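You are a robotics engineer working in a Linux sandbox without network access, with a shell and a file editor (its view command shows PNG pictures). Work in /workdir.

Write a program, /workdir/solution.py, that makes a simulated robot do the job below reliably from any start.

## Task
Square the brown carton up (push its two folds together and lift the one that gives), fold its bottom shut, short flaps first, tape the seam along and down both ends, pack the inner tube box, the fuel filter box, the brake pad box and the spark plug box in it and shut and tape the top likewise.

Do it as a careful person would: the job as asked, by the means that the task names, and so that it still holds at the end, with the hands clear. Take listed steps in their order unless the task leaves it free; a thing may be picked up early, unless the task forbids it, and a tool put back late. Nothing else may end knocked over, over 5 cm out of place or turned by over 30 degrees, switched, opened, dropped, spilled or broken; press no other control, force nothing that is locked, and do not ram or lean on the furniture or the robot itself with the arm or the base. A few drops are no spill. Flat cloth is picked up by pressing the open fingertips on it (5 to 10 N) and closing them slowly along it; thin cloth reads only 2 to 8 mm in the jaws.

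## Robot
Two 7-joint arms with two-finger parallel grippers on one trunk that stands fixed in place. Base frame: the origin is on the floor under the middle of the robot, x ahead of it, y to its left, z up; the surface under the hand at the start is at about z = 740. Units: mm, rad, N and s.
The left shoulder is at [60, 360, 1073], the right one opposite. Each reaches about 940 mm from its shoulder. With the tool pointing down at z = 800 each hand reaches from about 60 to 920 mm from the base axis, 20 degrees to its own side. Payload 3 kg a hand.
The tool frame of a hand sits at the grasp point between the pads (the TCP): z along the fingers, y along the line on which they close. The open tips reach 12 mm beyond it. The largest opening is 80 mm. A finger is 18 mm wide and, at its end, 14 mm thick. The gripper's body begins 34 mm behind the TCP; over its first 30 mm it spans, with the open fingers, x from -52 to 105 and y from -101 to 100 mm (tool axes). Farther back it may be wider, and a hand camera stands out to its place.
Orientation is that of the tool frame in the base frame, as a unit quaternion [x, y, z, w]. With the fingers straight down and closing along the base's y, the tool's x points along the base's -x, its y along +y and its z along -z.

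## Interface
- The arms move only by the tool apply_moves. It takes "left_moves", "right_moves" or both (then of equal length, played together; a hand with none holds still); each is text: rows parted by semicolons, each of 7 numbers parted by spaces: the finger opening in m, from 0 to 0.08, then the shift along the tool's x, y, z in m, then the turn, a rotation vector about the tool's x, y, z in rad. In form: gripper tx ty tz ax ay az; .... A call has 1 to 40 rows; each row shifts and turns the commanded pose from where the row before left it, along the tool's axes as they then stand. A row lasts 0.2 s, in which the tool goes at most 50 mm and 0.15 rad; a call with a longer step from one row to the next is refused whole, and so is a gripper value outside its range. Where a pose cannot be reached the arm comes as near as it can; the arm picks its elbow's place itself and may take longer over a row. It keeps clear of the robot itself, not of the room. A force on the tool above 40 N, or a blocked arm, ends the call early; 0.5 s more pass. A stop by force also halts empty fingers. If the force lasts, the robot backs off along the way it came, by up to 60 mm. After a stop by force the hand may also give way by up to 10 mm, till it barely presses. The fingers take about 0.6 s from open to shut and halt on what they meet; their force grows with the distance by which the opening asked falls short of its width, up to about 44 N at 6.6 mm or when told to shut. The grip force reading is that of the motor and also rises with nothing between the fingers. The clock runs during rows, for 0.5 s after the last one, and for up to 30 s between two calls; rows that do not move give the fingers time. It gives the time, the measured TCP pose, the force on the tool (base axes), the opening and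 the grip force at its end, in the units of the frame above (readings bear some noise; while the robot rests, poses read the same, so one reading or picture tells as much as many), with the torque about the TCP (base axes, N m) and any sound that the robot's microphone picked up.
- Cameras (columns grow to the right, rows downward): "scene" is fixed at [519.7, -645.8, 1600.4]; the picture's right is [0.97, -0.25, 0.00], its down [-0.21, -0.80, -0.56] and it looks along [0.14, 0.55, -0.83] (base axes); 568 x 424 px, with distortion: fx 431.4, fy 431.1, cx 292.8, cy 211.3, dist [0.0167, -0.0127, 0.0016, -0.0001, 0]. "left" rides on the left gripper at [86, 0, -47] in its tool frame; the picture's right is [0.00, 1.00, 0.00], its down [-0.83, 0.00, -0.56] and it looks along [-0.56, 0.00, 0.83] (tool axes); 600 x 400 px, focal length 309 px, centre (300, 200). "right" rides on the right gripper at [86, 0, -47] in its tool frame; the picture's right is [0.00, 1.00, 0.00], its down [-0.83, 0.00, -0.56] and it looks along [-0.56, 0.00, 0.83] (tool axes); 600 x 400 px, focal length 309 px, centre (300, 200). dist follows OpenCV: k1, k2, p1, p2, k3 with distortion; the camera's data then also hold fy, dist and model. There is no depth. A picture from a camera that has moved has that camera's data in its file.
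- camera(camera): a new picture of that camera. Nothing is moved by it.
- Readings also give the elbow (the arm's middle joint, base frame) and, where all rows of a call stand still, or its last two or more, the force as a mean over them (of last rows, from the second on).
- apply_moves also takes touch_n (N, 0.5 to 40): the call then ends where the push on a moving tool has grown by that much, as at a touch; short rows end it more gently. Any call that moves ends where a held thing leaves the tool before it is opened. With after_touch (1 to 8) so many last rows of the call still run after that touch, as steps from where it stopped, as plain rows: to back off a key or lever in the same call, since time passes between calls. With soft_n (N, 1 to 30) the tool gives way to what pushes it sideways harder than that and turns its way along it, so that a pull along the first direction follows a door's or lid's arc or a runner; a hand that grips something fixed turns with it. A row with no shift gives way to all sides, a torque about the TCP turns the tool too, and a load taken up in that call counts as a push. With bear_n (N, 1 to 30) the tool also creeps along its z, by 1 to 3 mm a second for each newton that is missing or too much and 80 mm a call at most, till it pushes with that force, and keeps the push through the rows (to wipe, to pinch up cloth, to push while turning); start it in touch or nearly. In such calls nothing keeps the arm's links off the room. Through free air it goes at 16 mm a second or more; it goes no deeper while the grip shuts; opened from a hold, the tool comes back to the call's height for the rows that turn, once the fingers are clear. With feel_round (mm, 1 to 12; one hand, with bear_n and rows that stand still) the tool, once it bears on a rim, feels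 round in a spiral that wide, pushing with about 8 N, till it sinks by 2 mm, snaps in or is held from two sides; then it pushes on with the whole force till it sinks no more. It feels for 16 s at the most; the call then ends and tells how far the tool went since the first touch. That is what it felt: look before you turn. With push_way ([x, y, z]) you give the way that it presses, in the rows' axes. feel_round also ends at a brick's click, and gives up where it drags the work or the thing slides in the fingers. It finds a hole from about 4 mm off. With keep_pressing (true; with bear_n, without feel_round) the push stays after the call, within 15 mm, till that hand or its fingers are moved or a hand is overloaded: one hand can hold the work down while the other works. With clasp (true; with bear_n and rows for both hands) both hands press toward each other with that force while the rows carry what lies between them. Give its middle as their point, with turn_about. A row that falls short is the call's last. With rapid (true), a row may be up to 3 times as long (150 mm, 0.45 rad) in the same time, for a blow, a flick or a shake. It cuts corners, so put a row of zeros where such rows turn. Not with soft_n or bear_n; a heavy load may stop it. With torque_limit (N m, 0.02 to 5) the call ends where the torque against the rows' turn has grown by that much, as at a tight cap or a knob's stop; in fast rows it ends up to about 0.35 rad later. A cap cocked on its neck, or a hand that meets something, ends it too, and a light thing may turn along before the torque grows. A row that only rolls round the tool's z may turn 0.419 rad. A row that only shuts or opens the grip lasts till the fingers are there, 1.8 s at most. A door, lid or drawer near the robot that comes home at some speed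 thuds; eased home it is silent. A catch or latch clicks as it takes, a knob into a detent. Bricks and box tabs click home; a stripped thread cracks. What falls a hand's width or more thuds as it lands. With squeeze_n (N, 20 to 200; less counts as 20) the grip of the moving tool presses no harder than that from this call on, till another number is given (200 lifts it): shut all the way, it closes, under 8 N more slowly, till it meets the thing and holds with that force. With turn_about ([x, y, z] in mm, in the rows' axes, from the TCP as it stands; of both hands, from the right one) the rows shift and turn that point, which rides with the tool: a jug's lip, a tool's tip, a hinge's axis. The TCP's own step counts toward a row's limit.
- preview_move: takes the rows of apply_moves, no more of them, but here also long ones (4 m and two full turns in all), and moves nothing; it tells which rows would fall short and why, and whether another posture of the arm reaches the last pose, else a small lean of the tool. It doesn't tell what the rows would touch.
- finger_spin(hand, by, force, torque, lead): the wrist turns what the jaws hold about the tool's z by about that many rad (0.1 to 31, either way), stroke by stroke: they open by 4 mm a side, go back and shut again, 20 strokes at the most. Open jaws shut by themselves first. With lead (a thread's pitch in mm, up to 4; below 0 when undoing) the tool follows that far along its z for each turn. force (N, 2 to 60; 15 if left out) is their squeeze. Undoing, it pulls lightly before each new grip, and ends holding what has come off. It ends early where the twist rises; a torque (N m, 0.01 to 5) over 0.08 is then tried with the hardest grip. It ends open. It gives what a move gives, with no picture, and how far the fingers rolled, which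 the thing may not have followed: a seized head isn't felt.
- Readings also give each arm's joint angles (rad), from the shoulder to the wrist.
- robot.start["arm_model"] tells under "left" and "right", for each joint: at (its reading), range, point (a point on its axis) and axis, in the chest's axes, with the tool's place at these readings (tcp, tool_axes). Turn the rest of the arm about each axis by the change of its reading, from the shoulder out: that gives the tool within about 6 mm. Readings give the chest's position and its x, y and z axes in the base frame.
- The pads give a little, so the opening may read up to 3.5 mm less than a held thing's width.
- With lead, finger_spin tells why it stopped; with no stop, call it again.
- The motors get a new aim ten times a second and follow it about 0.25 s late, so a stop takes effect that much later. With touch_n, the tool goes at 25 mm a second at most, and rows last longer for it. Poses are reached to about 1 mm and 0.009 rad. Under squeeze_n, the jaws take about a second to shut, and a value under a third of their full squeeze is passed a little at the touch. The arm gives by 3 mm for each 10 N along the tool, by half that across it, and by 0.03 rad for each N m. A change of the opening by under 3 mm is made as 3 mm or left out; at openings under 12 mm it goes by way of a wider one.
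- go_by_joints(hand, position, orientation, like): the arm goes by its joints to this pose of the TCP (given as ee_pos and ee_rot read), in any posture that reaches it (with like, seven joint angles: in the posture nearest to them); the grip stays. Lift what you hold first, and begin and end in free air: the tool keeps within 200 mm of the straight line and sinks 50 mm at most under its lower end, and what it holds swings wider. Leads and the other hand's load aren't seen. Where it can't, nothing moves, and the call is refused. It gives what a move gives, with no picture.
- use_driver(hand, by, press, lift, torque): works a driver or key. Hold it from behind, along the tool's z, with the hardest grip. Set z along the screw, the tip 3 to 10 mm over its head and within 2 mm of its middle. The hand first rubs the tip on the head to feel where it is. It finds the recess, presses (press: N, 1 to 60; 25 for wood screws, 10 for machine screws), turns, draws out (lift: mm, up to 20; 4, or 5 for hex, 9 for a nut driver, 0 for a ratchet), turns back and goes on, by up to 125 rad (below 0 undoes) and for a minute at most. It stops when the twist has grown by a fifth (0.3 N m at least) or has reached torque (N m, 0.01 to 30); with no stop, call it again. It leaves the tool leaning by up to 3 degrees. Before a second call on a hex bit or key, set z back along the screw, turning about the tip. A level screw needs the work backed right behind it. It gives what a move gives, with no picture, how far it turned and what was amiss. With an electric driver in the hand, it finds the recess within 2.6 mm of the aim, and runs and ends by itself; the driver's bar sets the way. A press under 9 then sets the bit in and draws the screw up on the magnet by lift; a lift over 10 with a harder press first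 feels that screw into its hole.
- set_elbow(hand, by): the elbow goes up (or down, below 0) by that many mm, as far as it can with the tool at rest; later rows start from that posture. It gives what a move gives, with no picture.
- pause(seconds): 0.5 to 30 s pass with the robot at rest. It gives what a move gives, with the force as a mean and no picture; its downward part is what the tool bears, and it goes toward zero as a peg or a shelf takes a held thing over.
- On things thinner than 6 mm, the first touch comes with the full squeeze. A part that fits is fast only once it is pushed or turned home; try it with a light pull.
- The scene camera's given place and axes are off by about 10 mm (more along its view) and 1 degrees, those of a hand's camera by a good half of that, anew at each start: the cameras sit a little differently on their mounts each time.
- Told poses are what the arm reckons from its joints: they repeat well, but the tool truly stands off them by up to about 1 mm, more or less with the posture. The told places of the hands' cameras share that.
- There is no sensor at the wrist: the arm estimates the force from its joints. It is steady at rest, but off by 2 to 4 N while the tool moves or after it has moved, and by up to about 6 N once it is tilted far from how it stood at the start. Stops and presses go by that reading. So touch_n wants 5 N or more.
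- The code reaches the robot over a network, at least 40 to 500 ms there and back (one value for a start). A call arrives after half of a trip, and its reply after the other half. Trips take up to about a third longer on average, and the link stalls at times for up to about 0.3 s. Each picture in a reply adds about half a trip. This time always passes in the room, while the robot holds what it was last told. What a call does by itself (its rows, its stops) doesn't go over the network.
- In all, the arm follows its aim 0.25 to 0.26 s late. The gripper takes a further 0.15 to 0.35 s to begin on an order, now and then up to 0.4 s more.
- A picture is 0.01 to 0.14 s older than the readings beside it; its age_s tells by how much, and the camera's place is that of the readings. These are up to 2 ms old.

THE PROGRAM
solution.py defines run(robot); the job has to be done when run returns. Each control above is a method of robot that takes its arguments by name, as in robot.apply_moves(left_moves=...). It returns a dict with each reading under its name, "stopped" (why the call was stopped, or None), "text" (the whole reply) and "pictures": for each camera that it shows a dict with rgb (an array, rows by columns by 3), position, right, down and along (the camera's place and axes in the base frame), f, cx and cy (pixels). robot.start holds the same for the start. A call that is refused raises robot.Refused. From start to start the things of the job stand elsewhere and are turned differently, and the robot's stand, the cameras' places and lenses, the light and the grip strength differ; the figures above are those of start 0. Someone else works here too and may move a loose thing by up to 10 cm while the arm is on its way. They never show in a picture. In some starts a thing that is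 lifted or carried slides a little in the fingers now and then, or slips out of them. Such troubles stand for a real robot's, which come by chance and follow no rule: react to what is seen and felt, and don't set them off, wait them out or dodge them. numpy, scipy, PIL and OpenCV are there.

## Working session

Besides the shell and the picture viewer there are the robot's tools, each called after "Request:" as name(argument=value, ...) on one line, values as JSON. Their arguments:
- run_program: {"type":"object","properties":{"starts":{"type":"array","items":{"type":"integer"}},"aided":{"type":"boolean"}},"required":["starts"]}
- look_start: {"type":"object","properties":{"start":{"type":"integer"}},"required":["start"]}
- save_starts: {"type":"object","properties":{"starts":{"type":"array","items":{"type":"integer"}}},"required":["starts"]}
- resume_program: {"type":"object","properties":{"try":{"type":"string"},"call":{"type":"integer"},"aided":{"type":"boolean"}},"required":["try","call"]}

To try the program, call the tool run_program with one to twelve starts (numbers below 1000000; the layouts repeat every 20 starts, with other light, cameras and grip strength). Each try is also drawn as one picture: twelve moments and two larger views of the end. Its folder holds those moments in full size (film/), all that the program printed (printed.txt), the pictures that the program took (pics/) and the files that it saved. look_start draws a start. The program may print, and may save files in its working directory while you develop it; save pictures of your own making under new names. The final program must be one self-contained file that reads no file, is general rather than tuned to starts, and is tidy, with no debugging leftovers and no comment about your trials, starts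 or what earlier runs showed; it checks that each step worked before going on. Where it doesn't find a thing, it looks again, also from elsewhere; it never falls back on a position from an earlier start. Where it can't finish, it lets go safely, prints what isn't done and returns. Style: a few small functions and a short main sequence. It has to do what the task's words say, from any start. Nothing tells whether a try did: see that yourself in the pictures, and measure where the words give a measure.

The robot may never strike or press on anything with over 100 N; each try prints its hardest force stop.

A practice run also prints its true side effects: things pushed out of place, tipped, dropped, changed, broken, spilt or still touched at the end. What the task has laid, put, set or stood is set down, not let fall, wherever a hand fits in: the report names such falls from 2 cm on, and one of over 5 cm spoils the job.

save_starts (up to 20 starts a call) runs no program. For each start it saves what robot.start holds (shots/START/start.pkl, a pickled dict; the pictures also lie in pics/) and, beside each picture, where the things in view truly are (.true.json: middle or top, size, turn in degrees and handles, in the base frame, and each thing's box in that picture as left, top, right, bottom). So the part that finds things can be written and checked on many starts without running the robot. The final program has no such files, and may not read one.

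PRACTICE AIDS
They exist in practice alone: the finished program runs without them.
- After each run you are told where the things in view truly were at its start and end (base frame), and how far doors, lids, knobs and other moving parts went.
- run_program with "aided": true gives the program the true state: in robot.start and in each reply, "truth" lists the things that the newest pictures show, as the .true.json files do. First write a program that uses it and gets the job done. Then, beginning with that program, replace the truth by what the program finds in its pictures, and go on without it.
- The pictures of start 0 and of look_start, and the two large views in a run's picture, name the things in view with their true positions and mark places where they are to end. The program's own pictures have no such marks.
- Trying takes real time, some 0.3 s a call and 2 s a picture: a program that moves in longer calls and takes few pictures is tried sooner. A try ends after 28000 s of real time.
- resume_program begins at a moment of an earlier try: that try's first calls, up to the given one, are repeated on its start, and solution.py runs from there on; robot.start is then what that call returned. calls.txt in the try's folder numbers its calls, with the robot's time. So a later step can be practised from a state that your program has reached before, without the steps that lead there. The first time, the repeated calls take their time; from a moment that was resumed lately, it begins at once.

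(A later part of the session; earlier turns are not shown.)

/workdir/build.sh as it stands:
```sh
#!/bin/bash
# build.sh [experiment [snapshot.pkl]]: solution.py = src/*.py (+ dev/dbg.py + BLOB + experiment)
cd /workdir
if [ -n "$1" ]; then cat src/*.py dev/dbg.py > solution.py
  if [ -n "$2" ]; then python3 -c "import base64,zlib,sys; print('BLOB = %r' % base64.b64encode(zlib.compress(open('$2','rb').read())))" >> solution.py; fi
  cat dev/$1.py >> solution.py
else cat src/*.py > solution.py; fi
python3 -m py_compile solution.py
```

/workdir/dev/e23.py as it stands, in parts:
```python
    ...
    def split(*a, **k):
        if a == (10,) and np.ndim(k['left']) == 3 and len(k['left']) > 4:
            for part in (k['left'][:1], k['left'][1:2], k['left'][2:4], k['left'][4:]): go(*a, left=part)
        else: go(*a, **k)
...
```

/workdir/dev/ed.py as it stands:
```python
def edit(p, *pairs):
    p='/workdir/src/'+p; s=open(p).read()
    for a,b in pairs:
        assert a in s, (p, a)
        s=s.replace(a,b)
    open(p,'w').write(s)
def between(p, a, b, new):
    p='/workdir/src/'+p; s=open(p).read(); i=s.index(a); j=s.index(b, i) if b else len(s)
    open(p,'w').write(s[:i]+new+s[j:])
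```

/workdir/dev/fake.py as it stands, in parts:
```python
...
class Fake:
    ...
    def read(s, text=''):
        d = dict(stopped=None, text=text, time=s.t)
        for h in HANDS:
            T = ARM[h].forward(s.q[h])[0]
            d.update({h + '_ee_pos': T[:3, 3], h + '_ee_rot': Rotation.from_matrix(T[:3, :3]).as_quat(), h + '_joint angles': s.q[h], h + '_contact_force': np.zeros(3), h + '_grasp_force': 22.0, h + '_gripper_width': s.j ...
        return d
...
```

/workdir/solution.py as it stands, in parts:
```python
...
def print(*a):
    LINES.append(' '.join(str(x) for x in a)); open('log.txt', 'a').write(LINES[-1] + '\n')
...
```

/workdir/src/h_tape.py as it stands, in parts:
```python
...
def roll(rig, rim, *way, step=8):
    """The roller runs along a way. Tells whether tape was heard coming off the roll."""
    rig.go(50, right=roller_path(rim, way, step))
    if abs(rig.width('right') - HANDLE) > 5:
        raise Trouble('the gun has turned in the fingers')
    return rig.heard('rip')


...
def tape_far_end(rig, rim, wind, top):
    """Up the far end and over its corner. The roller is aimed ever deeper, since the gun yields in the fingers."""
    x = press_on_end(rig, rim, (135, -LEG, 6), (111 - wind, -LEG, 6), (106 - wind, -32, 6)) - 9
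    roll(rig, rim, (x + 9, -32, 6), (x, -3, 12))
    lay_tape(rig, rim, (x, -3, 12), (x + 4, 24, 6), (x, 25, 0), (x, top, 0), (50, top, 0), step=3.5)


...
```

```bash
cd /workdir && cat src/e_table.py src/f_carton.py
```

```text
# ---------------------------------------------------------------- what is where

SURVEY = [{h: tool((570, y, TABLE + 380), (-sin(15), 0, -cos(15)), -X) for h, y in zip(HANDS, (-40, -420))},
          {h: tool((600, y, TABLE + 330), (0, SIDE[h] * sin(18), -cos(18)), SIDE[h] * Y) for h, y in zip(HANDS, (70, -530))},
          {h: tool((560, y, TABLE + 190), -Z, SIDE[h] * Y - 0.5 * X) for h, y in zip(HANDS, (-60, -440))}]
OFFSETS = ((0, 0, 0), (-90, 40, 20), (60, -40, 40))
WORK_YAW = {'bottom': 20, 'taped': 14, 'top': 25}


def stacked(cells, height, spacing):
    return (GRID[cells] + np.arange(height, 0, -spacing)[:, None, None] * Z).reshape(-1, 3)


def filled(parts):
    """Points all through some parts and down to the table."""
    return np.vstack([stacked(footprint([part]), part[:, 2].max() - TABLE, 6) for part in parts])


def room_from(obstacles):
    """A function that tells how far some points stay from the obstacles' points, up to 25 mm."""
    tree = cKDTree(obstacles, balanced_tree=False)
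    return lambda points: min(25.0, tree.query(points, distance_upper_bound=25)[0].min())


class Table:
    """The table and the things on it, as the hands' cameras show them."""

    def __init__(self, rig):
        self.rig, self.mounts = rig, {h: np.zeros(6) for h in HANDS}
        self.carton, self.gun = Thing('carton', 'brown', flat_shape), Thing('tape gun', 'orange', *gun_sides())
        self.boxes = [Thing(name, colour, *box_sides(*size)) for name, (colour, size) in BOXES.items()]
        self.loose, self.packed = [self.gun] + self.boxes, []
        self.area = self.other = self.spot = self.origin = self.home = None

    def look(self, *hands):
        return [View(self.rig.robot.camera(camera=h)['pictures'][h], self.mounts[h]) for h in hands]

    def survey(self):
        """Finds all things, the table's outline and whatever else stands on it, and calibrates the cameras."""
        things, views = [self.carton] + self.loose, []
        for offset in OFFSETS:
            for poses in SURVEY:
                self.rig.move(48, **{h: shift(*offset) @ T for h, T in poses.items()})
                views = views[-5:] + self.look('left')
                views = views[-5:] + self.look('right')
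            bare, self.area = table_top(views)
            rest = self.area & (GRID[..., 1] > -800)
            for thing in things:
                find(thing, views, rest)
                rest &= ~grown(footprint(thing.parts()), 10)
            refine(things, views, (12, 8, 5, 3), list(self.mounts.values()))
            missing = [thing.name for thing in things if agreement(thing, views) < 0.65]
            if not missing:
                break
        else:
            raise Trouble('cannot find the ' + ', the '.join(missing))
        known = grown(footprint(self.carton.parts()), 12) | grown(footprint(sum((t.parts() for t in self.loose), [])), 30)
        other = self.area & ~bare & ~known & (top_view(views, 'bare')[1] > 1)
        other = cv2.morphologyEx(other.astype(np.uint8), cv2.MORPH_OPEN, np.ones((7, 7))) > 0
        depth = np.cumsum(other, axis=0) * other        # like a leaflet's stand, it rises from its near edge
        self.other = np.vstack([GRID[depth >= k] + 2 * CELL * k * Z for k in range(1, 28)])
        self.origin = self.home = self.gun.frame
        self.rig.scenery = self.tall_balls

    def tall_balls(self):
        points = np.vstack([(part[:, None] + part).reshape(-1, 3) / 2 for part in self.carton.parts()] + [self.other[::11]])
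        points = thinned(points[points[:, 2] > TABLE + 100], 40)
        return np.c_[points, np.full(len(points), 12)]

    def room(self, *ignored, planned=()):
        """A function that tells how far some points stay from the things on the table and from some planned parts."""
        parts = [part for thing in [self.carton] + self.loose if thing not in ignored for part in thing.parts()] + list(planned)
        return room_from(np.vstack([self.other] + [filled([part]) for part in parts]))

    def overhang(self, points):
        """How far some points lie beyond the table's outline."""
        cells = np.clip(np.round((points[:, :2] - GRID[0, 0, :2]) / CELL).astype(int), 0, np.array(self.area.shape) - 1)
        return CELL * cv2.distanceTransform((~self.area).astype(np.uint8), cv2.DIST_L2, 3)[tuple(cells.T)].max()

    def track(self, thing, views):
        """Brings a thing's state up to date. Tells whether the views show the thing."""
        before = thing.state.copy()
        refine([thing], views, (14, 8, 4, 3))
        if agreement(thing, views) < 0.7:
            thing.state = before.copy()
            if search(thing, views, 120, range(-36, 37, 9)) < 0.6:
                thing.state = before
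                return False
        return True

    def check(self, thing, *hands):
        """Looks at a thing from where the hands are and, failing that, from elsewhere. Tells whether it was
        found where it was thought to be, with the hands unmoved."""
        before = thing.frame
        if self.track(thing, self.look(*hands)):
            mm, rad = gap(before, thing.frame)
            return mm < 12 and rad < 0.12
        self.seek(thing, *hands)
        return False

    def look_from(self, poses, height):
        for hand, T in poses.items():
            self.rig.travel(hand, [self.rig.arm[hand].above(T, 0)], height)
        return self.look(*poses)

    def seek(self, thing, *hands):
        """Looks for a thing from several places: the carton near where it was, any other all over the table and
        then from right above."""
        for offset in OFFSETS:
            views = [view for poses in SURVEY[:2] for view in self.look_from({h: shift(*offset) @ poses[h] for h in hands}, 330)]
            if thing is self.carton:
                if self.track(thing, views):
                    return
            elif find_any_side(thing, views, self.area, thing.sides) > 0.4:
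                hand = min(hands, key=lambda h: abs(thing.state[1] - SURVEY[0][h][1, 3]))
                views += self.look_from({hand: pose(thing.frame[:3, 3] + (20, 0, 360), SURVEY[0][hand][:3, :3])}, 330)
                self.rig.travel(hand, [SURVEY[1][hand]], 330)
                fit = find_any_side(thing, views, grown(footprint(thing.parts()), 100), thing.sides)
                if (find_askew(thing, views, fit) if thing in self.boxes and fit < 0.85 else fit) > 0.65:
                    return
        raise Trouble('cannot find the ' + thing.name)

    def stand(self, side):
        """Where the carton stands while this side is shut."""
        return self.spot @ turn(Z, WORK_YAW[side])

    def inspect(self, *others, hands=HANDS):
        """The hands look at the carton from beside it. Tells whether it is as it should be; else it is found in
        one of the other states, which are given as the arguments of `become`."""
        carton = self.carton
        expected = carton.shape, carton.frame, *carton.state[3:]
        for offset in OFFSETS:
            views, fits = self.look_from({h: shift(*offset) @ station(self.stand('bottom'), h) for h in hands}, 290), []
            for state in (expected, *others):
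                carton.become(*state)
                if self.track(carton, views):
                    fits.append((agreement(carton, views) + 0.1 * (state is expected), state is expected, carton.shape, carton.state))
                    if fits[-1][0] > 0.95:
                        break
            if fits:
                _, well, carton.shape, carton.state = max(fits, key=lambda entry: entry[0])
                for box in self.packed:
                    box.become(box.shape, carton.frame @ inv(expected[1]) @ box.frame)
                return well
        raise Failure('cannot make the carton out')


# ---------------------------------------------------------------- planning

def swept(steps, jaw):
    """The points that the hands pass through in some steps."""
    hand = hand_points(jaw)
    return np.vstack([apply(T, hand) for poses in steps for T in poses.values()])


def thinned(points, spacing=8):
    return points[np.unique(np.round(points / spacing), axis=0, return_index=True)[1]]


def work_points():
    """The space that the carton, the hands and the gun take up around the work spot, in its frame."""
    lying, bottom, taped, top = (turn(Z, yaw) for yaw in (0, WORK_YAW['bottom'], WORK_YAW['taped'], WORK_YAW['top']))
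    steps = [flip_poses(flip, *ends, angle, 0, squeeze) for flip, *ends in (('stand', lying, bottom), ('tip', taped, lying), ('right', lying, top))
             for angle, squeeze in ((0, -30), (0, 4), (45, 4), (90, 4), (90, -25))]
    steps.append({'left': shift(y=70) @ flip_poses('stand', lying, bottom, 0, 0, -30)['left']})
    carton, gun = solid((-109, 109), (-79, 79), (0, 260)), solid((109, 232), (-30, 30), (100, 260))
    points = thinned(np.vstack([swept(steps, 44), solid((-135, 135), (-79, 79), (0, 260)), apply(top, carton), apply(top, gun)]))
    return points[(points[:, 2] < 85) | (points[:, 0] > 120)]


def plan_spots(table):
    """Work spots that both arms reach for all steps: the best one, and then ever farther to the right."""
    room, points, options = table.room(table.carton, *table.loose), work_points(), []
    for x in range(490, 621, 10):
        for stretch in range(715, 776, 10):
            spot = place(x, 360 - np.sqrt(stretch ** 2 - (x - 60) ** 2), 0)
            strain = abs(stretch - 745) / 10 + abs(x - 550) / 20 + table.overhang(apply(spot, [(-105, 0, 0)])) / 2
            options.append((min(room(apply(spot, points)), 12) - strain, spot))
    spots = []
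    for _, spot in sorted(options, key=lambda option: -option[0]):
        if not spots or spot[1, 3] < spots[-1][1, 3] - 12:
            spots.append(spot)
    return spots[:3]


def opening_points(edge, spot):
    """The space that the hands and the carton take up while it is opened from this place."""
    stages = opening_stages(edge, spot)[::2]
    hands = swept([fold_poses(edge, 0, 0, press=-7)] + [fold_poses(*stage) for stage in stages], 40)
    walls = [apply(T @ turn(X, angle), solid((-131, 131), (0, length), (0, 0)))
             for T, left, right, _, _ in [(edge, 0, 0, 0, 0)] + stages for angle, length in ((left, LONG), (-right, -SHORT))]
    points = np.vstack([hands] + walls)
    return points[points[:, 2] < TABLE + 85]


def plan_edge(table):
    """The place for the flat carton that leaves room to open it and takes the least dragging."""
    room, edge, options = table.room(table.carton), table.carton.frame, []
    card = solid((-131, 131), (-SHORT, LONG), (8, 8))
    least = min(room(apply(edge, card)), 8) - 2
    yaw = table.carton.state[2]
    moves = [(x, y, a) for x in range(-120, 61, 15) for y in range(-90, 91, 15) for a in (0, -yaw / 2, -yaw, -10, 10)]
    for x, y, a in sorted(moves, key=lambda m: np.linalg.norm(np.multiply(m, (1, 1, 3)))):
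        there = shift(x, y) @ edge @ turn(Z, a)
        stretch = np.linalg.norm(apply(there, (0, LONG, 0))[:2] - (60, 360))
        if stretch < 765 and table.overhang(apply(there, [(-70, -SHORT, 0), (-70, LONG, 0)])) < 25 \
                and min(room(apply(between(edge, there, s), card)) for s in (0.3, 0.6, 1)) > least:
            options.append((room(opening_points(there, table.spot)) - len(options) / 40, there))
            if options[-1][0] > 7 or len(options) > 150:
                break
    if not options:
        raise Trouble('there is no room for the carton')
    return max(options, key=lambda option: option[0])[1]


# ---------------------------------------------------------------- squaring, turning and folding the carton

def drag(rig, table, there):
    """Both hands press on the flat carton and slide it."""
    edge = table.carton.frame
    rig.bring(together([drag_poses(edge, 80), drag_poses(edge, 9), drag_poses(there, 9)]), 200, jaw=40)
    if table.check(table.carton, *HANDS):
        edge = table.carton.frame
        rig.move(12, **drag_poses(edge, 16))
        rig.move(6, 0.03, 2, {'bear_n': 7}, **together([drag_poses(edge, 16)] * 8 + [drag_poses(there, 16)]))
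        rig.go(**drag_poses(there, 80))
        table.carton.become(flat_shape, there)
        table.check(table.carton, *HANDS)


def open_up(rig, table):
    """Pushes the flat carton's folds together and lifts them until it has opened."""
    carton, spot = table.carton, table.spot
    beside = fold_poses(carton.frame, 0, 0, press=-6)
    rig.bring(together([lifted(beside, 80), beside] + [fold_poses(*s) for s in opening_stages(carton.frame, spot)[::2]]), 200, jaw=40)
    if not table.check(carton, *HANDS):
        raise Trouble('the carton has been moved')
    edge = carton.frame
    beside = fold_poses(edge, 0, 0, press=-6)
    rig.go(**lifted(beside, 45))
    pushes = [lifted(fold_poses(edge, 0, 0, press=mm), up) for mm, up in ((-6, 1.5), (6, 1), (6, 1), (6, 6), (6, 6), (13, 6), (15, 8))]
    stuck = rig.move(8, **lifted(beside, 8)) or rig.move(4, **together(pushes)) \
        or rig.move(8, **together([fold_poses(*stage) for stage in opening_stages(edge, spot)]))
    for hand, step in (('right', shift(y=-48, z=24)), ('left', shift(y=36, z=18))):
        rig.move(5, **{hand: shift(z=40) @ rig.aim[hand] if stuck else step @ rig.aim[hand]})
    rig.move(**{h: shift(y=30 * SIDE[h], z=60) @ rig.aim[h] for h in HANDS})
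    carton.become(lying_shape(130), spot, 20)
    if not table.inspect((flat_shape, edge)):
        raise Trouble('the carton has not opened')


@persistent
def square_up(rig, table):
    for tolerance in (1, 16, 25):
        there = plan_edge(table)
        mm, rad = gap(there, table.carton.frame)
        if mm + 100 * rad < tolerance:
            break
        drag(rig, table, there)
    open_up(rig, table)


@persistent
def flip(rig, table, name, there, shape, *angles):
    """Clasps the carton by its long walls and sets it down there, turned by a quarter turn into this shape."""
    carton = table.carton
    here, before = carton.frame, (carton.shape, carton.frame, *carton.state[3:])
    lean = 0 if name == 'tip' else np.tan(np.radians(carton.state[3]))
    near = flip_poses(name, here @ shift(y=155 * lean), there, 0, 0, -6 - 30 * abs(lean))
    wide = {h: here @ shift(y=SIDE[h] * (22 + max(0, SIDE[h] * 50 * lean))) @ inv(here) @ T for h, T in near.items()}
    held, way = flip_poses(name, here, there, 0, 0, 4), flip_way(name, here, there)
    rig.bring(together([lifted(wide, 100), wide] + way), 300, jaw=44)
    cut = rig.move(**wide) or rig.move(10, **near) or rig.move(4, **held) \
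        or rig.move(15, 0.08, 0, {'clasp': True, 'bear_n': 14}, **together(way))
    if cut:
        rig.move(5, **{h: rig.aim[h] @ shift(z=-25) for h in HANDS})
    else:
        rig.move(5, **together([flip_poses(name, here, there, 90, 1, squeeze) for squeeze in (-4, -25)]))
    rig.move(**lifted(rig.aim, 60))
    carton.become(shape, there, *angles)
    if not table.inspect(before):
        raise Trouble('the carton has not turned over')


@persistent
def straighten(rig, table, side, there, tolerance):
    """If the standing carton is off its place, both hands slide it there between them."""
    carton, z = table.carton, max(HINGE[side] - 55, 90)
    for _ in range(3):
        mm, rad = gap(carton.frame, there)
        if max(mm, 210 * rad) < tolerance:
            return
        wide = wall_poses(carton.frame, z, 15)
        way = [wall_poses(frame, z, mm) for frame, mm in ((carton.frame, -1), (there, -1), (there, 15))]
        rig.bring(together([lifted(wide, 80), wide] + way), HINGE[side] + 110, jaw=80)
        if not rig.move(**wide):
            rig.move(5, 0.03, **together(way))
        rig.move(**lifted(rig.aim, 80))
        carton.become(carton.shape, there, *carton.state[3:])
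        table.inspect()


def rim_of(table, side):
    return table.carton.frame @ shift(z=HINGE[side])


def flap_states(table, side, skew):
    """The carton with its flaps at each stage of their folding."""
    stages = (0, 0, 0), (0, -52, -52), (58, -52, -52), (58, -52, 45), (58, 45, 45), (85, 80, 80)
    return [(open_shape(side), table.carton.frame, skew, *angles) for angles in stages]


@persistent
def spread_flaps(rig, table, side):
    """The long flaps are bent outward until they stay out of the hands' way."""
    arc = [spread_poses(rim_of(table, side), angle) for angle in (-10, *range(0, 111, 10), 90, 70, 50, 35)]
    rig.bring(together([lifted(arc[0], 50)] + arc), HINGE[side] + 140, jaw=60)
    if not rig.move(15, **arc[0]):
        rig.move(15, **together(arc[1:]))
    rig.move(**lifted(rig.aim, 70))
    table.carton.state[5:] = -52
    table.inspect(flap_states(table, side, table.carton.state[3])[0])
    if table.carton.state[5:].max() > -40:
        raise Trouble('the long flaps do not stay spread')


def crease_short_flaps(rig, table, side):
    """Both short flaps are folded past shut, so that they stay well folded."""
    arc = [short_flap_poses(rim_of(table, side), *step) for step in SHORT_ARC]
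    rig.bring(together([lifted(arc[0], 50)] + arc), HINGE[side] + 140, jaw=80)
    rig.go(**arc[0])
    rig.go(12, **together(arc[1:]))
    rig.go(**lifted(rig.aim, 70))
    table.carton.state[4] = 58
    if not table.inspect(flap_states(table, side, table.carton.state[3])[1]):
        raise Trouble('the short flaps have not folded')


def fold_long_flaps(rig, table, side):
    """The left hand holds the short flaps down for the right long flap, which the right hand then keeps shut, and folds the left one."""
    rim, height = rim_of(table, side), HINGE[side] + 120
    left, right = ([long_flap_pose(rim, hand, *step) for step in LONG_ARC] for hand in HANDS)
    holds = [short_hold(rim, 60), short_hold(rim, -2)] if table.carton.state[5] < -35 else []
    rig.jaw.update(left=80, right=40)
    rig.travel('right', [shift(z=40) @ right[0]] + right, height, holds + [left[-2]])
    rig.travel('left', (holds or [shift(z=100) @ left[0]]) + left, height, right[-2:])
    for z, rig.jaw['left'] in ((24, 80), (12, 73), (-2, 66)) if holds else ():
        rig.go(10, left=short_hold(rim, z))
    rig.go(right=right[0])
    rig.go(12, right=right[1:-1])
    rig.go(6, right=right[-1])
    if holds:
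        rig.go(left=[short_hold(rim, z, y) for y, z in ((52, 16), (88, 50), (120, 100))])
    rig.jaw['left'] = 40
    rig.go(left=[raised(left[0], HINGE[side] + 100), left[0]])
    rig.go(12, rest=12, left=left[1:-1])
    rig.go(12, left=[left[-3], left[-5], shift(z=70) @ left[-5]])


def hold_shut(rig, table, side, skew):
    """The left hand takes over from the right one and holds both long flaps down."""
    rim = rim_of(table, side)
    ends = [end_hold(rim, z, y) for y, z in END_ARC]
    rig.jaw['left'] = 80
    rig.travel('left', ends + step_aside(rim), HINGE[side] + 120)
    rig.go(left=ends[1])
    rig.go(10, left=ends[2:])
    rig.go(right=rim @ shift(y=-60, z=80) @ inv(rim) @ rig.aim['right'])
    table.carton.become(shut_shape(side, skew), table.carton.frame)
    if not table.inspect(*flap_states(table, side, skew)[2:5], hands=['right']):
        raise Trouble('the flaps are not shut')
```

```bash
cd /workdir && cp -r src old/src_128 && python3 - <<'E'
exec(open('/workdir/dev/ed.py').read())
edit('h_tape.py', ("(106 - wind, -32, 6)) - 9\n    roll(rig, rim, (x + 9, -32, 6), (x, -3, 12))", "(106 - 1.5 * wind, -40, 6)) - 8\n    roll(rig, rim, (x + 8, -40, 6), (x, -3, 12))"))
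E
sed -n '/^def tape_far_end/,/^$/p' src/h_tape.py; ./build.sh e33 runs/128_start308/snap_293.pkl
```

```text
def tape_far_end(rig, rim, wind, top):
    """Up the far end and over its corner. The roller is aimed ever deeper, since the gun yields in the fingers."""
    x = press_on_end(rig, rim, (135, -LEG, 6), (111 - wind, -LEG, 6), (106 - 1.5 * wind, -40, 6)) - 8
    roll(rig, rim, (x + 8, -40, 6), (x, -3, 12))
    lay_tape(rig, rim, (x, -3, 12), (x + 4, 24, 6), (x, 25, 0), (x, top, 0), (50, top, 0), step=3.5)
```

Request:
resume_program(try="128_start308", call=293, aided=true)

```text
start 308: the program ran to its end; ended at 765 s after 40 calls; force stops 0; side effects: inner tube box was let fall 2 cm into its place; picture: runs/129_start308/film.png
truly, at the start (base frame, mm): brown carton middle [569.0, -190.0, 742.0], turned -59.0 degrees; inner tube box middle [816.0, 94.0, 762.0], turned 85.0 degrees; brown carton inside top [526.0, -215.0, 818.0], turned -59.0 degrees; fuel filter box middle [615.0, 119.0, 760.0], turned -64.0 degrees; brake pad box middle [497.0, 138.0, 751.0], turned 109.0 degrees; spark plug box middle [685.0, 23.0, 753.0], turned -12.0 degrees; brown carton left bottom flap middle [476.0, -210.0, 748.0], turned to 0.0 degrees (shut 90.0, open 0.0); brown carton front bottom flap middle [488.0, -238.0, 742.0], turned to 0.0 degrees (shut 90.0, open 0.0); brown carton back bottom flap middle [566.0, -367.0, 751.0], turned to 0.0 degrees (shut 90.0, open 0.0); brown carton left wall middle [553.0, -164.0, 748.0], turned to 2.0 degrees (shut 90.0, open 0.0); brown carton back wall middle [646.0, -318.0, 751.0], turned to 178.0 degrees (shut 90.0, open 0.0); brown carton left top flap middle [630.0, -117.0, 748.0], turned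 to 0.0 degrees (shut 90.0, open 0.0); brown carton front top flap middle [649.0, -141.0, 742.0], turned to 0.0 degrees (shut 90.0, open 0.0); brown carton back top flap middle [727.0, -269.0, 751.0], turned to 0.0 degrees (shut 90.0, open 0.0); blue tape gun middle [669.0, -520.0, 769.0], turned 22.0 degrees
truly, at the end (base frame, mm): brown carton middle [506.0, -127.0, 797.0], turned 27.0 degrees; brown carton right top flap middle [606.0, -164.0, 849.0], turned to 90.0 degrees (shut 90.0, open 0.0); brown carton right wall middle [639.0, -145.0, 797.0], turned to 87.4 degrees (shut 90.0, open 0.0); brown carton front top flap middle [523.0, -161.0, 853.0], turned to 90.3 degrees (shut 90.0, open 0.0); brown carton back top flap middle [564.0, -227.0, 853.0], turned to 90.3 degrees (shut 90.0, open 0.0); brown carton back wall middle [582.0, -261.0, 797.0], turned to 92.6 degrees (shut 90.0, open 0.0); brown carton left top flap middle [482.0, -224.0, 849.0], turned to 90.0 degrees (shut 90.0, open 0.0); brown carton back bottom flap middle [564.0, -227.0, 742.0], turned to 90.0 degrees (shut 90.0, open 0.0); blue tape gun middle [678.0, -519.0, 769.0], turned 22.0 degrees; brown carton left wall middle [449.0, -242.0, 797.0], turned to 87.4 degrees (shut 90.0, open 0.0); leaflet middle [983.0, -210.0, 873.0], turned -99.0 degrees
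truly, parts that move: brown carton left bottom flap turns from 90 (shut) to 0 (open) degrees: 0 at the start, 0 to 90.5 on the way, 89.7 at the end; brown carton front bottom flap turns from 90 (shut) to 0 (open) degrees: 0 at the start, -56.3 to 90.3 on the way, 90 at the end; brown carton back bottom flap turns from 90 (shut) to 0 (open) degrees: 0 at the start, -54.6 to 90.3 on the way, 90 at the end; brown carton left wall turns from 90 (shut) to 0 (open) degrees: 2 at the start, 2 to 125.9 on the way, 87.4 at the end; brown carton back wall turns from 90 (shut) to 0 (open) degrees: 178 at the start, 54.1 to 178 on the way, 92.6 at the end; brown carton left top flap turns from 90 (shut) to 0 (open) degrees: 0 at the start, 0 to 90 on the way, 90 at the end; brown carton front top flap turns from 90 (shut) to 0 (open) degrees: 0 at the start, -86.8 to 90.3 on the way, 90.3 at the end; brown carton back top flap turns from 90 (shut) to 0 (open) degrees: 0 at the start, -85.2 to 90.3 on the way, 90.3 at the end
grip 21.4
  #2 [100. -40.   6.] tw 3.3 piv 0.4 c[ 5.6  2.9 -0.6] w23.1 [ 4.6 -0.4 -6.6] 90 90 90 90 [-4.5 75.9]  rip 
  #4 [92. -3. 12.] tw 5.1 piv 0.3 c[ 5.3  4.4 -0.5] w23.9 [ 4.3 -1.  -7.1] 90 90 90 90 [-4.5 75.9]  rip 
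  #6 [50.  8.  0.] tw -1.5 piv -0.3 c[ 8.5 -0.7  0.6] w22.1 [ 3.1  0.7 18.6] 90 90 90 90 [-4.5 75.9]  rip, rip, rip 
  #10 [-90.   8.  54.  -2.] tw 2.8 piv -0.6 c[3.1 2.8 0.4] w22.9 [ 1.  -0.5 -0.8] 90 90 90 90 [-4.5 75.9]  rip, rip, rip 
  #12 [-130.  -10.   54.    2.] tw -3.8 piv -0.3 c[ 5.3 -2.3  0. ] w22.9 [-1.3 -0.5 -3.9] 90 90 90 90 [-4.5 75.9]  rip 
  #14 [-114.  -32.   54.    5.] tw -10.5 piv -1.3 c[ 9.  -8.1  1.3] w25.5 [-4.4  0.4 -3.3] 90 90 90 90 [-4.5 75.9]  rip 
  #16 [-113.  -52.   54.    6.] tw -12.5 piv -1.6 c[  9.1 -10.1   1.8] w26.0 [-5.4  0.7 -3.5] 90 90 90 90 [-4.5 75.9]  snap, rip 
  #18 [-113.  -52.   38.    4.] tw -12.2 piv -1.2 c[  9.2 -10.    1.4] w26.0 [-11.7  -0.2   0.6] 90 90 90 90 [-2.8 75. ]  
  #20 [-70  80  10] tw -0.8 piv 0.1 c[ 8.8 -0.1 -0.4] w22.1 [-0.1 -0.4 -5.1] 90 90 90 90 [-2.8 75. ]  snap 
legs near [(0, 114)] far [(0, 112)] grip [20.8]
```

```bash
cd /workdir; ./build.sh && python3 - <<'E'
import ast, re, collections
s = open('/workdir/solution.py').read(); t = ast.parse(s)
names = collections.Counter(re.findall(r'\w+', s))
defs = [n.name for n in ast.walk(t) if isinstance(n, (ast.FunctionDef, ast.ClassDef))]
consts = [x.id for n in t.body if isinstance(n, ast.Assign) for tg in n.targets for x in ast.walk(tg) if isinstance(x, ast.Name)]
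print('unused', [d for d in defs + consts if names[d] < 2])
for f in ast.walk(t):
    if isinstance(f, ast.FunctionDef):
        src = ast.get_source_segment(s, f); c = collections.Counter(re.findall(r'\w+', src))
        un = [a.arg for a in f.args.args if c[a.arg] < 2 and a.arg != 'self'] + [x.id for x in ast.walk(f) if isinstance(x, ast.Name) and isinstance(x.ctx, ast.Store) and c[x.id] < 2 and x.id != '_']
        if un: print(f.name, un)
L = s.split('\n'); print('long', collections.Counter(len(l) // 10 * 10 for l in L if len(l) > 120))
print([(i + 1, len(l)) for i, l in enumerate(L) if len(l) > 140])
print(sorted(((f.end_lineno - f.lineno + 1, f.name) for f in ast.walk(t) if isinstance(f, ast.FunctionDef)))[-8:])
E
grep -n "open(\|truth\|pickle\|imwrite" solution.py; cat src/d_vision.py src/g_take.py
```

```text
unused []
long Counter({120: 35, 130: 28, 140: 7, 150: 1})
[(407, 141), (612, 146), (1032, 147), (1328, 146), (1369, 151), (1514, 146)]
[(19, 'rough_states'), (20, 'grasp'), (20, 'outline'), (20, 'refine'), (21, 'edges'), (25, 'shut_and_tape'), (26, 'bring_gun_home'), (26, 'survey')]


# ---------------------------------------------------------------- seeing

class View:
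    """A picture of a hand's camera with its colour masks. `mount` is that camera's error: a shift and a turn."""

    def __init__(self, picture, mount):
        self.mount, self.f, self.centre = mount, picture['f'], np.array([picture['cx'], picture['cy']]) - 0.5
        self.told = pose(picture['position'], np.column_stack([picture[k] for k in ('right', 'down', 'along')]))
        self.rgb = cv2.GaussianBlur(picture['rgb'].astype(np.float32), (0, 0), 0.7)
        light = np.log(self.rgb + 8)
        red, blue = light[..., 0] - light[..., 1], light[..., 2] - light[..., 1]
        teal = np.hypot(red + 0.34, blue - 0.02) < 0.16
        if teal.mean() > 0.03:      # the table's own colour takes the colour cast out
            red, blue = red - np.median(red[teal]) - 0.34, blue - np.median(blue[teal]) + 0.02
        hue, depth = np.degrees(np.arctan2(blue, red)), np.hypot(red, blue)
        bare = np.hypot(red + 0.34, blue - 0.02) < 0.13
        masks = {'bare': bare,
                 'brown': (hue > -76) & (hue < -40) & (depth > 0.15) & (depth < 0.62),
                 'orange': (hue > -72) & (hue < -45) & (depth > 0.55),
                 'yellow': (hue > -105) & (hue < -74) & (depth > 0.4),
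                 'green': (hue > -165) & (hue < -120) & (depth > 0.25) & ~bare,
                 'red': (np.abs(hue) < 18) & (depth > 0.25),
                 'blue': (hue > 105) & (hue < 155) & (blue > 0.22)}
        self.masks = {name: mask.astype(np.float32) for name, mask in masks.items()}

    def camera(self, mount=None):
        mount = self.mount if mount is None else mount
        return self.told @ pose(mount[:3], rot(np.radians(mount[3:])))

    def project(self, points, mount=None):
        seen = apply(inv(self.camera(mount)), points)
        return self.centre + self.f * seen[..., :2] / np.maximum(seen[..., 2:], 1)

    def read(self, image, pixels):
        """The image's values at these pixels; not a number outside the picture."""
        grid = np.clip(pixels, -9, 9999).astype(np.float32).reshape(-1, pixels.shape[-2], 2)
        values = cv2.remap(image, grid, None, cv2.INTER_LINEAR, borderValue=(np.nan,) * 3)
        return values.reshape(pixels.shape[:-1] + image.shape[2:])

    def body(self, thing):
        """The mask that is true all over a thing: printed ones are whatever is not their ground."""
        return self.masks['brown'] if thing.colour == 'brown' else 1 - self.masks[thing.ground]

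    def outline(self, parts, spacing=5):
        """Points along the outline of some parts, as weights of their corners, with the outward normals."""
        pixels = self.project(np.vstack(parts))
        cover, weights, normals, first = np.zeros(self.rgb.shape[:2], np.uint8), [], [], 0
        for part in parts:
            own = np.clip(pixels[first:first + len(part)], -3000, 3000)
            hull = first + cv2.convexHull(own.astype(np.float32), returnPoints=False).ravel()
            cv2.fillConvexPoly(cover, np.round(own[hull - first]).astype(np.int32), 1)
            first += len(part)
            for a, b in zip(hull, np.roll(hull, -1)):
                run = pixels[b] - pixels[a]
                count = min(80, int(np.hypot(*run) / spacing + 0.6))
                for share in (np.arange(count) + 0.5) / max(count, 1):
                    weights.append(np.bincount([a, b], [1 - share, share], len(pixels)))
                    normals.append(unit((run[1], -run[0])))
        weights, normals = np.reshape(weights, (-1, len(pixels))), np.reshape(normals, (-1, 2))
        if not len(weights):
            return weights, normals
        clear = self.read(cover.astype(np.float32), self.project(weights @ np.vstack(parts)) + 2.5 * normals) < 0.1
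        return weights[clear], normals[clear]

    def edges(self, thing, reach):
        """The thing's edges within `reach` pixels of its outline: the outline's weights and normals, where each
        edge was found, and the number of points at which the picture speaks against the outline."""
        parts = thing.parts()
        weights, normals = self.outline(parts)
        if not len(weights):
            return weights, normals, normals, 0
        pixels, steps = self.project(weights @ np.vstack(parts)), np.arange(-reach - 4, reach + 5)
        lines = pixels[:, None] + steps[:, None] * normals[:, None]
        body, rows = self.read(self.body(thing), lines), np.arange(len(lines))[:, None]
        drop = np.nan_to_num(body[:, 1:-7] + body[:, 2:-6] - body[:, 6:-2] - body[:, 7:-1]) / 2
        best = np.argmax(drop - 0.3 * np.abs(steps[4:-4]) / reach, 1)[:, None]
        slope = np.nan_to_num(np.square(np.diff(self.read(self.rgb, lines), axis=1)).sum(2))
        near = best + np.arange(1, 7)
        sharp = slope[rows, near] ** 2 + 1e-6
        offset = (sharp * (steps[near] + 0.5)).sum(1) / sharp.sum(1)
        found = drop[rows, best][:, 0] > 0.6
        inside = self.read(self.masks[thing.ground], pixels - (reach + 2) * normals)
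        outside = self.read(self.masks[thing.colour], pixels + (reach + 2) * normals)
        against = np.sum(~found & ((inside > 0.5) | (outside > 0.5)))
        return weights[found], normals[found], (pixels + offset[:, None] * normals)[found], against


def refine(things, views, reaches=(9, 5, 3), mounts=()):
    """Fits the things' outlines to the edges in the views; the mounts that are given are fitted along with them."""
    unknowns = [thing.state for thing in things] + list(mounts)
    first, cuts = np.concatenate(unknowns), np.cumsum([len(u) for u in unknowns])[:-1]
    prior = np.concatenate([thing.state for thing in things] + [0 * m for m in mounts])
    spread = np.concatenate([np.full(len(thing.state), 30.0) for thing in things] + [[3, 3, 6, 0.3, 0.3, 0.3]] * len(mounts))
    slack = np.concatenate([np.where(np.arange(len(thing.state)) < 3, np.inf, 18) for thing in things] + [[np.inf] * 6] * len(mounts))

    def misses(values):
        for unknown, value in zip(unknowns, np.split(values, cuts)):
            unknown[:] = value
        corners = {thing: np.vstack(thing.parts()) for thing in things}
        return np.concatenate([((view.project(weights @ corners[thing]) - pixels) * normals).sum(1)
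                               for thing, view, weights, normals, pixels, _ in edges] + [(values - prior) / spread])

    for reach in reaches:
        edges = [(thing, view, *view.edges(thing, reach)) for thing in things for view in views]
        first = least_squares(misses, first, loss='cauchy', f_scale=reach / 4, x_scale=spread, max_nfev=8).x
        first = np.clip(first, prior - slack, prior + slack)        # an angle that hardly shows must not run off
        misses(first)


def agreement(thing, views):
    """The share of the thing's outline that the views bear out."""
    middle = np.vstack(thing.parts()).mean(0)
    edges = [view.edges(thing, int(np.clip(3 * view.f / np.linalg.norm(view.told[:3, 3] - middle), 2, 5))) for view in views]
    found, against = sum(len(e[0]) for e in edges), sum(e[3] for e in edges)
    if thing.name in BOXES:     # one box must not pass for another, so its own colour has to show along the edges
        own = sum(np.nansum(view.read(view.masks[thing.colour], e[2] - 3 * e[1])) for view, e in zip(views, edges) if len(e[0]))
        found, against = min(found, 12 * own), against + max(0, found - 12 * own)
    return found / (found + against + 6)


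def rough_states(thing, views, span, yaws):
    """The states within `span` of the present one, best first, in which the thing's outline best fits the masks."""
    steps = np.linspace(-span, span, 2 * min(14, int(span / 3)) + 1)
    shifts = block(steps, steps, [0])
    ranked = []
    for yaw in yaws:
        state = thing.state + np.eye(len(thing.state))[2] * yaw
        parts, score = thing.parts(state), np.zeros(len(shifts))
        for view in views:
            weights, normals = view.outline(parts, 12)
            if len(weights):
                pixels = view.project(weights @ np.vstack(parts) + shifts[:, None])
                for depth in (2, 5, 9):
                    drop = view.read(view.body(thing), pixels - depth * normals) - view.read(view.body(thing), pixels + depth * normals)
                    own = view.read(view.masks[thing.colour], pixels - depth * normals)
                    score += np.nan_to_num(drop + 0.3 * own).sum(1)
        state[:2] += shifts[np.argmax(score), :2]
        ranked.append((score.max(), state))
    return [state for _, state in sorted(ranked, key=lambda entry: -entry[0])]


def search(thing, views, span, yaws):
    """Looks for a thing around its state and tells how well the best fit agrees with the views."""
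    fits = []
    for state in rough_states(thing, views, span, yaws)[:2]:
        thing.state = state
        refine([thing], views)
        fits.append((agreement(thing, views), thing.state))
    fit, thing.state = max(fits, key=lambda entry: entry[0])
    return fit


CELL = 5
GRID = np.stack(np.meshgrid(np.arange(150, 1150, CELL), np.arange(-1000, 550, CELL), [TABLE], indexing='ij'), -1)[:, :, 0]


def top_view(views, colour, height=0):
    """For each cell of the table: in how many views a colour shows at that height, and how many views show the cell."""
    values = np.array([view.read(view.masks[colour], view.project(GRID + height * Z)) for view in views])
    return np.nansum(values, 0), np.isfinite(values).sum(0)


def share(views, colour, height, size):
    """The share of a colour in the square of that size around each cell."""
    count, seen = top_view(views, colour, height)
    return cv2.blur(count / np.maximum(seen, 1), (int(size / CELL),) * 2)


def footprint(parts):
    cells = np.zeros(GRID.shape[:2], np.uint8)
    for part in parts:
        corners = np.round((part[:, 1::-1] - GRID[0, 0, 1::-1]) / CELL * 4).astype(np.int32)
        cv2.fillConvexPoly(cells, cv2.convexHull(corners), 1, shift=2)
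    return cells > 0


def grown(cells, mm):
    return cv2.distanceTransform((~cells).astype(np.uint8), cv2.DIST_L2, 5) * CELL <= mm


def table_top(views):
    """The cells that are seen bare, and the table: the convex area around the large patches of them."""
    bare = cv2.morphologyEx((top_view(views, 'bare')[0] > 0.7).astype(np.uint8), cv2.MORPH_OPEN, np.ones((3, 3)))
    _, patches, stats, _ = cv2.connectedComponentsWithStats(bare)
    bare = (patches > 0) & (stats[patches, cv2.CC_STAT_AREA] > 600)
    if not bare.any():
        raise Trouble('the table is not in view')
    return bare, footprint([GRID[bare]])


def find(thing, views, area):
    """Looks for a thing all over an area, beginning where its colours are thickest."""
    top = thing.shape()[0][:, 2].max()
    if thing.colour == 'brown':
        score, middle, yaws = share(views, 'brown', top, 280), (0, 30), range(-42, 43, 7)
    elif thing.colour == 'orange':
        score, middle, yaws = share(views, 'orange', top, 110) * (share(views, 'blue', 40, 200) > 0.02), (0, 0), range(-180, 180, 8)
    else:
        score, middle, yaws = share(views, thing.colour, top, 60), (0, 0), range(-90, 90, 12)
    score, best = score * area, (0.0, thing.state)
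    for _ in range(3):
        if best[0] < 0.7 and score.max() > 0.01:
            spot = GRID.reshape(-1, 3)[np.argmax(score)]
            score[np.linalg.norm(GRID - spot, axis=2) < 80] = 0
            thing.state = np.r_[spot[:2] - middle, 0]
            best = max(best, (search(thing, views, 45, yaws), thing.state), key=lambda entry: entry[0])
    fit, thing.state = best
    return fit


def find_any_side(thing, views, area, shapes):
    fits = []
    for thing.shape in shapes:
        fits.append((find(thing, views, area), thing.shape, thing.state))
    fit, thing.shape, thing.state = max(fits, key=lambda entry: entry[0])
    return fit


def find_askew(box, views, fit):
    """If a box agrees with the views clearly better when it is tilted or raised, it is given that shape."""
    best, first = (fit + 0.1, box.shape, box.state), box.state
    box.shape = askew_shape(box.sides[0]()[0])
    for angles in block((-25, 0, 25), range(0, 180, 30), [35]):
        box.state = np.r_[first, angles]
        found = search(box, views, 30, range(-90, 90, 15))
        best = max(best, (found, lambda parts=box.shape(*box.state[3:]): parts, box.state[:3]), key=lambda entry: entry[0])
    _, box.shape, box.state = best
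    return agreement(box, views)


# ---------------------------------------------------------------- taking things
# A way is a path of the hand in a thing's frame that begins with the grip.

def reach(rig, hand, *path):
    """The ease with which a hand can come down on a path and follow it."""
    arm = rig.minding(hand)
    return arm.best_posture([arm.above(path[0], 280), *path], rig.joints(hand), 8)[1]


def opening(width):
    return max(width + 18, 44)


def plan_take(rig, hand, room, frame, ways, width, margin):
    """The way to take a thing at this frame that has the most room and ease, or None."""
    best = 0.04, None
    for way in ways:
        free = room(apply(frame @ way[0], hand_points(opening(width))))
        if free > margin:
            best = max(best, (min(free / 60, reach(rig, hand, *(frame @ T for T in way))), way), key=lambda entry: entry[0])
    return best[1]


def plan_shove(rig, table, hand, thing, suits):
    """The hand's pose on a thing and the shortest slide to a frame that suits, or None."""
    room, fist = table.room(thing), hand_points(0)
    body = stacked(footprint(thing.parts()), 10, 10)
    least = min(room(body), 6) - 2
    x, y, _ = apply(inv(thing.frame), rig.arm[hand].points[1])
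    presses = [shove_pose(thing, np.degrees(np.arctan2(y, x)) + yaw, lean) for lean in (0, 32, -32, -45) for yaw in range(0, 360, 30)]
    presses = [press for press in presses if room(apply(press, fist)) > 5 and reach(rig, hand, press) > 0.15]
    for slide in (mm * np.array([cos(a), sin(a), 0]) for mm in range(20, 171, 15) for a in range(0, 360, 15) if presses):
        if table.overhang(thing.frame[None, :3, 3] + slide + 50 * unit(slide)) == 0 \
                and min(room(body + s * slide) for s in np.linspace(0.1, 1, 7)) >= least and suits(pose(slide) @ thing.frame):
            frees = [min(12, *(room(apply(press, fist) + s * slide) for s in (0, 0.5, 1))) for press in presses]
            for k in np.argsort(np.negative(frees), kind='stable'):
                if frees[k] > 5 and reach(rig, hand, presses[k], pose(slide) @ presses[k]) > 0.1:
                    return presses[k], slide


def shove(rig, table, hand, thing, suits):
    """The fingertips press on a thing and slide it to a frame that suits. Tells whether there is such a frame."""
    plan = plan_shove(rig, table, hand, thing, suits)
    if plan:
        press, slide = plan
        rig.jaw[hand] = 0
        rig.travel(hand, [shift(z=90) @ press, press, pose(slide) @ press], 280)
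        if table.check(thing, hand):
            rig.move(15, **{hand: shift(z=25) @ press})
            force = (13 if thing is table.gun else 8) + float(np.clip(rig.force(hand)[2], 0, 5))
            downward = {'bear_n': force, 'push_way': (-press[2, :3]).tolist()}
            rig.move(3, options={'touch_n': 6}, **{hand: shift(z=3) @ press})
            rig.move(8, 0.03, 2, downward, **{hand: [rig.aim[hand]] * 10 + [pose(slide) @ rig.aim[hand]]})
            rig.go(**{hand: shift(z=90) @ rig.aim[hand]})
            thing.state[:2] += slide[:2]
            table.check(thing, hand)
    return bool(plan)


def grasp(rig, table, hand, thing, ways, width, squeeze):
    """One attempt to grip a thing, which is that wide between the fingers. Gives the way that was chosen if it has worked."""
    room = table.room(thing)
    way = plan_take(rig, hand, room, thing.frame, ways, width, 4)
    if way is None:
        if not shove(rig, table, hand, thing, lambda frame: plan_take(rig, hand, room, frame, ways, width, 12)):
            raise Trouble('there is no room to take the ' + thing.name)
        return None
    rig.jaw[hand] = opening(width)
    rig.travel(hand, [shift(z=100) @ thing.frame @ way[0]] + [thing.frame @ T for T in way], 280)
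    if table.check(thing, hand):
        take = thing.frame @ way[0]
        rig.go(**{hand: shift(z=35) @ take})
        if not rig.move(10, options={'touch_n': 10}, **{hand: take}):
            rig.grip(squeeze, **{hand: 0})
            if abs(rig.width(hand) - width) < 6:
                return way
        rig.grip(**{hand: opening(width)})
        rig.move(**{hand: shift(z=100) @ take})
        table.check(thing, hand)


def carry_aside(rig, table, box, suits):
    """A box is lifted over its neighbours to the nearest frame that suits. Tells whether there is such a frame."""
    (length, width, _), zs = box.size, box.shape()[0][:, 2]
    ways, room = box_ways(tool((0, 0, max(zs.mean() + 5, zs.max() - 26)), -Z, X)), table.room(box)
    rim, body = solid((-length / 2 - 10, length / 2 + 10), (-width / 2 - 10, width / 2 + 10), (0, 0), 200), solid(*np.c_[-box.size, box.size] / 2)
    places = [place(*state) for state in block(range(350, 851, 20), range(-60, 301, 20), range(-65, 90, 30))]
    there = next((frame for frame in sorted(places, key=lambda frame: gap(frame, box.frame)[0])
                  if table.overhang(apply(frame, rim)) == 0 and room(apply(frame, body)) > 15 and suits(frame)
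                  and plan_take(rig, 'left', room, frame, ways, width, 8)), None)
    if there is not None and grasp(rig, table, 'left', box, ways, width, 20):
        put = there @ plan_take(rig, 'left', room, there, ways, width, 0)[0]
        rig.travel('left', [shift(z=80) @ put, put], 140)
        rig.go(left=shift(z=15) @ put)
        rig.move(4, options={'touch_n': 8}, left=shift(z=-max(0, zs.min())) @ put)
        rig.grip(left=opening(width))
        rig.go(left=shift(z=100) @ put)
        box.become(box.shape, there)
        table.check(box, 'left')
    return there is not None


def place_test(rig, table, thing, work):
    """A function that tells whether a thing at some frame is out of the work's way and can be taken beside the standing carton."""
    if thing is table.gun:
        hand, ways, width, shape, gone = 'right', [[GUN_GRIP]], HANDLE, shut_shape('bottom', 0)(), []
    else:
        hand, ways, width = 'left', box_ways(box_grip(thing, *BOX_GRIPS[PACKING[thing.name][1]])), thing.size[1]
        shape, gone = open_shape('top')(0, 0, -55, -55), table.boxes[:table.boxes.index(thing)]
    room = table.room(table.carton, thing, *gone, planned=[apply(table.stand('top'), part) for part in shape])
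    body = apply(inv(thing.frame), filled(thing.parts()))
    return lambda frame, margin=14: work(apply(frame, body)) > margin and plan_take(rig, hand, room, frame, ways, width, margin)


def move_one_aside(rig, table, misplaced):
    """One of some things, each with its place's test, is slid or else carried to where the test is passed."""
    return any(shove(rig, table, 'right' if thing is table.gun else 'left', thing, suits) for thing, suits in misplaced) \
        or any(carry_aside(rig, table, thing, suits) for thing, suits in misplaced if thing is not table.gun)


@persistent
def make_room(rig, table):
    """Chooses a work spot that can be cleared for the carton and the hands, and clears it."""
    for table.spot in plan_spots(table):
        work = room_from(np.vstack([apply(table.spot, work_points()), opening_points(plan_edge(table), table.spot)]))
        for _ in range(10):
            tests = [(thing, place_test(rig, table, thing, work)) for thing in sorted(table.loose, key=lambda thing: -gap(thing.frame, table.spot)[0])]
            misplaced = [(thing, suits) for thing, suits in tests if not suits(thing.frame, 7)]
            table.home = table.gun.frame
            if not misplaced:
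                return
            if not move_one_aside(rig, table, misplaced):
                break
```

```bash
cd /workdir && cp solution.py /tmp/before.py && awk 'length > 132 {print FILENAME": "FNR": "length": "$0}' src/*.py
```

```text
src/a_core.py: 102: 137: FOREARM_BALLS = np.array([(390, 0, 85), (300, 0, 60), (240, 0, 60), (170, 75, 40), (110, 75, 40), (50, 75, 40), (0, 75, 52), (0, 0, 52)])
src/a_core.py: 292: 133:         """A hand's arm, which knows where the tall things and the other arm are and in which poses the other hand is going to be."""
src/b_things.py: 37: 134:     parts = [drum(0, 0, 54, (-24.5, 24)), block((-189, -59.5), (-37.5, -15.5), (-13, 12)), drum(104.5, -59.2, 12, (-26.5, 25)), plate]
src/b_things.py: 49: 138:     return [block((-131, 131), (0, 207), (0, CARD)), block((-131, 131), (-148, 60), (9, 12.7)), block((-128.5, 128.5), (60, 207), (5, 9))]
src/b_things.py: 63: 141:             flaps.append(apply(shift(s * LONG / 2, 0, HINGE[side] - CARD) @ turn(Y, -s * short), block((0, s * CARD), (-71, 71), (0, FLAP))))
src/b_things.py: 64: 136:             flaps.append(apply(shift(0, s * SHORT / 2, HINGE[side]) @ turn(X, s * angle), block((-103, 103), (0, s * CARD), (0, FLAP))))
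src/b_things.py: 87: 140:         parts += [((-9, 9), (s * jaw / 2, s * (jaw / 2 + 14)), (-10, 12), 7), ((-10, 10), (s * jaw / 2, s * (jaw / 2 + 25)), (-34, -12), 7)]
src/c_poses.py: 7: 135: FLIPS = {'stand': (108.5, 130.5, (0, 45), -58, 14), 'tip': (130.5, 108.5, (-30, 20), -58, 0), 'right': (108.5, 59, (-38, 55), -75, 14)}
src/c_poses.py: 10: 135: SHORT_ARC = ((-12, 58, 3), (0, 58, 3), (20, 56, 5), (40, 52, 9), (60, 48, 12), (90, 42, 15), (130, 42, 13), (90, 42, 15), (55, 48, 12))
src/c_poses.py: 45: 137:     stages = [(between(edge, last, (1 - cos(a)) / (1 - cos(66.5))), a, a, [np.clip(0.8 * a - 12, 0, 32)] * 2, max(0, 180 * cos(a) - 165))
src/c_poses.py: 47: 138:     return stages + [(last, left, right, (32, lean), 0) for left, right, lean in ((60, 55, 32), (62, 36, 28), (65, 24, 20), (68, 16, 20))]
src/c_poses.py: 77: 137:     return {h: rim @ flap_pose(s * X * LONG / 2 - Z * CARD, s * X, s * (Y * cos(10) + X * sin(10)), *arc, finger=-47, aside=0.45 * s * Y)
src/c_poses.py: 108: 140:     return {h: rim @ tool((0, s * (SHORT / 2 + 58 * sin(angle)), 58 * cos(angle)), -Z * cos(lean) - s * Y * sin(lean), s * Y, at=(9, 0, 12))
src/c_poses.py: 129: 136:     top = thing.frame @ shift(*0.3 * np.sign(lean) * thing.size[:2] * (cos(yaw), sin(yaw)), np.sort(thing.shape()[0][:, 2])[-4:].mean())
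src/c_poses.py: 151: 146: GUN_DOWN = ((55, 330, 0), (55, 330, 25), *((116 - 287 * cos(a) + 28 * sin(a), 287 * sin(a) + 28 * cos(a), a / 3) for a in (72, 55, 35, 20, 8, 0)))
src/d_vision.py: 96: 134:     slack = np.concatenate([np.where(np.arange(len(thing.state)) < 3, np.inf, 18) for thing in things] + [[np.inf] * 6] * len(mounts))
src/d_vision.py: 136: 136:                     drop = view.read(view.body(thing), pixels - depth * normals) - view.read(view.body(thing), pixels + depth * normals)
src/e_table.py: 139: 134:                     fits.append((agreement(carton, views) + 0.1 * (state is expected), state is expected, carton.shape, carton.state))
src/e_table.py: 165: 147:     steps = [flip_poses(flip, *ends, angle, 0, squeeze) for flip, *ends in (('stand', lying, bottom), ('tip', taped, lying), ('right', lying, top))
src/f_carton.py: 22: 134:     rig.bring(together([lifted(beside, 80), beside] + [fold_poses(*s) for s in opening_stages(carton.frame, spot)[::2]]), 200, jaw=40)
src/f_carton.py: 28: 135:     pushes = [lifted(fold_poses(edge, 0, 0, press=mm), up) for mm, up in ((-6, 1.5), (6, 1), (6, 1), (6, 6), (6, 6), (13, 6), (15, 8))]
src/f_carton.py: 127: 137:     """The left hand holds the short flaps down for the right long flap, which the right hand then keeps shut, and folds the left one."""
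src/g_take.py: 32: 134:     presses = [shove_pose(thing, np.degrees(np.arctan2(y, x)) + yaw, lean) for lean in (0, 32, -32, -45) for yaw in range(0, 360, 30)]
src/g_take.py: 88: 146:     rim, body = solid((-length / 2 - 10, length / 2 + 10), (-width / 2 - 10, width / 2 + 10), (0, 0), 200), solid(*np.c_[-box.size, box.size] / 2)
src/g_take.py: 129: 151:             tests = [(thing, place_test(rig, table, thing, work)) for thing in sorted(table.loose, key=lambda thing: -gap(thing.frame, table.spot)[0])]
src/h_tape.py: 139: 146:     ways = [roller_pose(rim, *point) for point in ((135, -LEG, 6), (100, 24, 0), (0, 9, 0), (-130, 0, 54), (-112, -LEG, 54, 4), (-125, -LEG, 38))]
src/i_pack.py: 20: 139:     for x, y in block((-47, -37, -27, -17, -7, 7, 17, 27, 37, 47), np.clip(range(-30, 31, 4), width / 2 - 48, 48 - width / 2), [0])[:, :2]:
src/j_main.py: 66: 135:     left = [(set_up, 'squaring the carton up'), (close_bottom, 'shutting and taping its bottom'), (turn_upright, 'turning it upright'),
```

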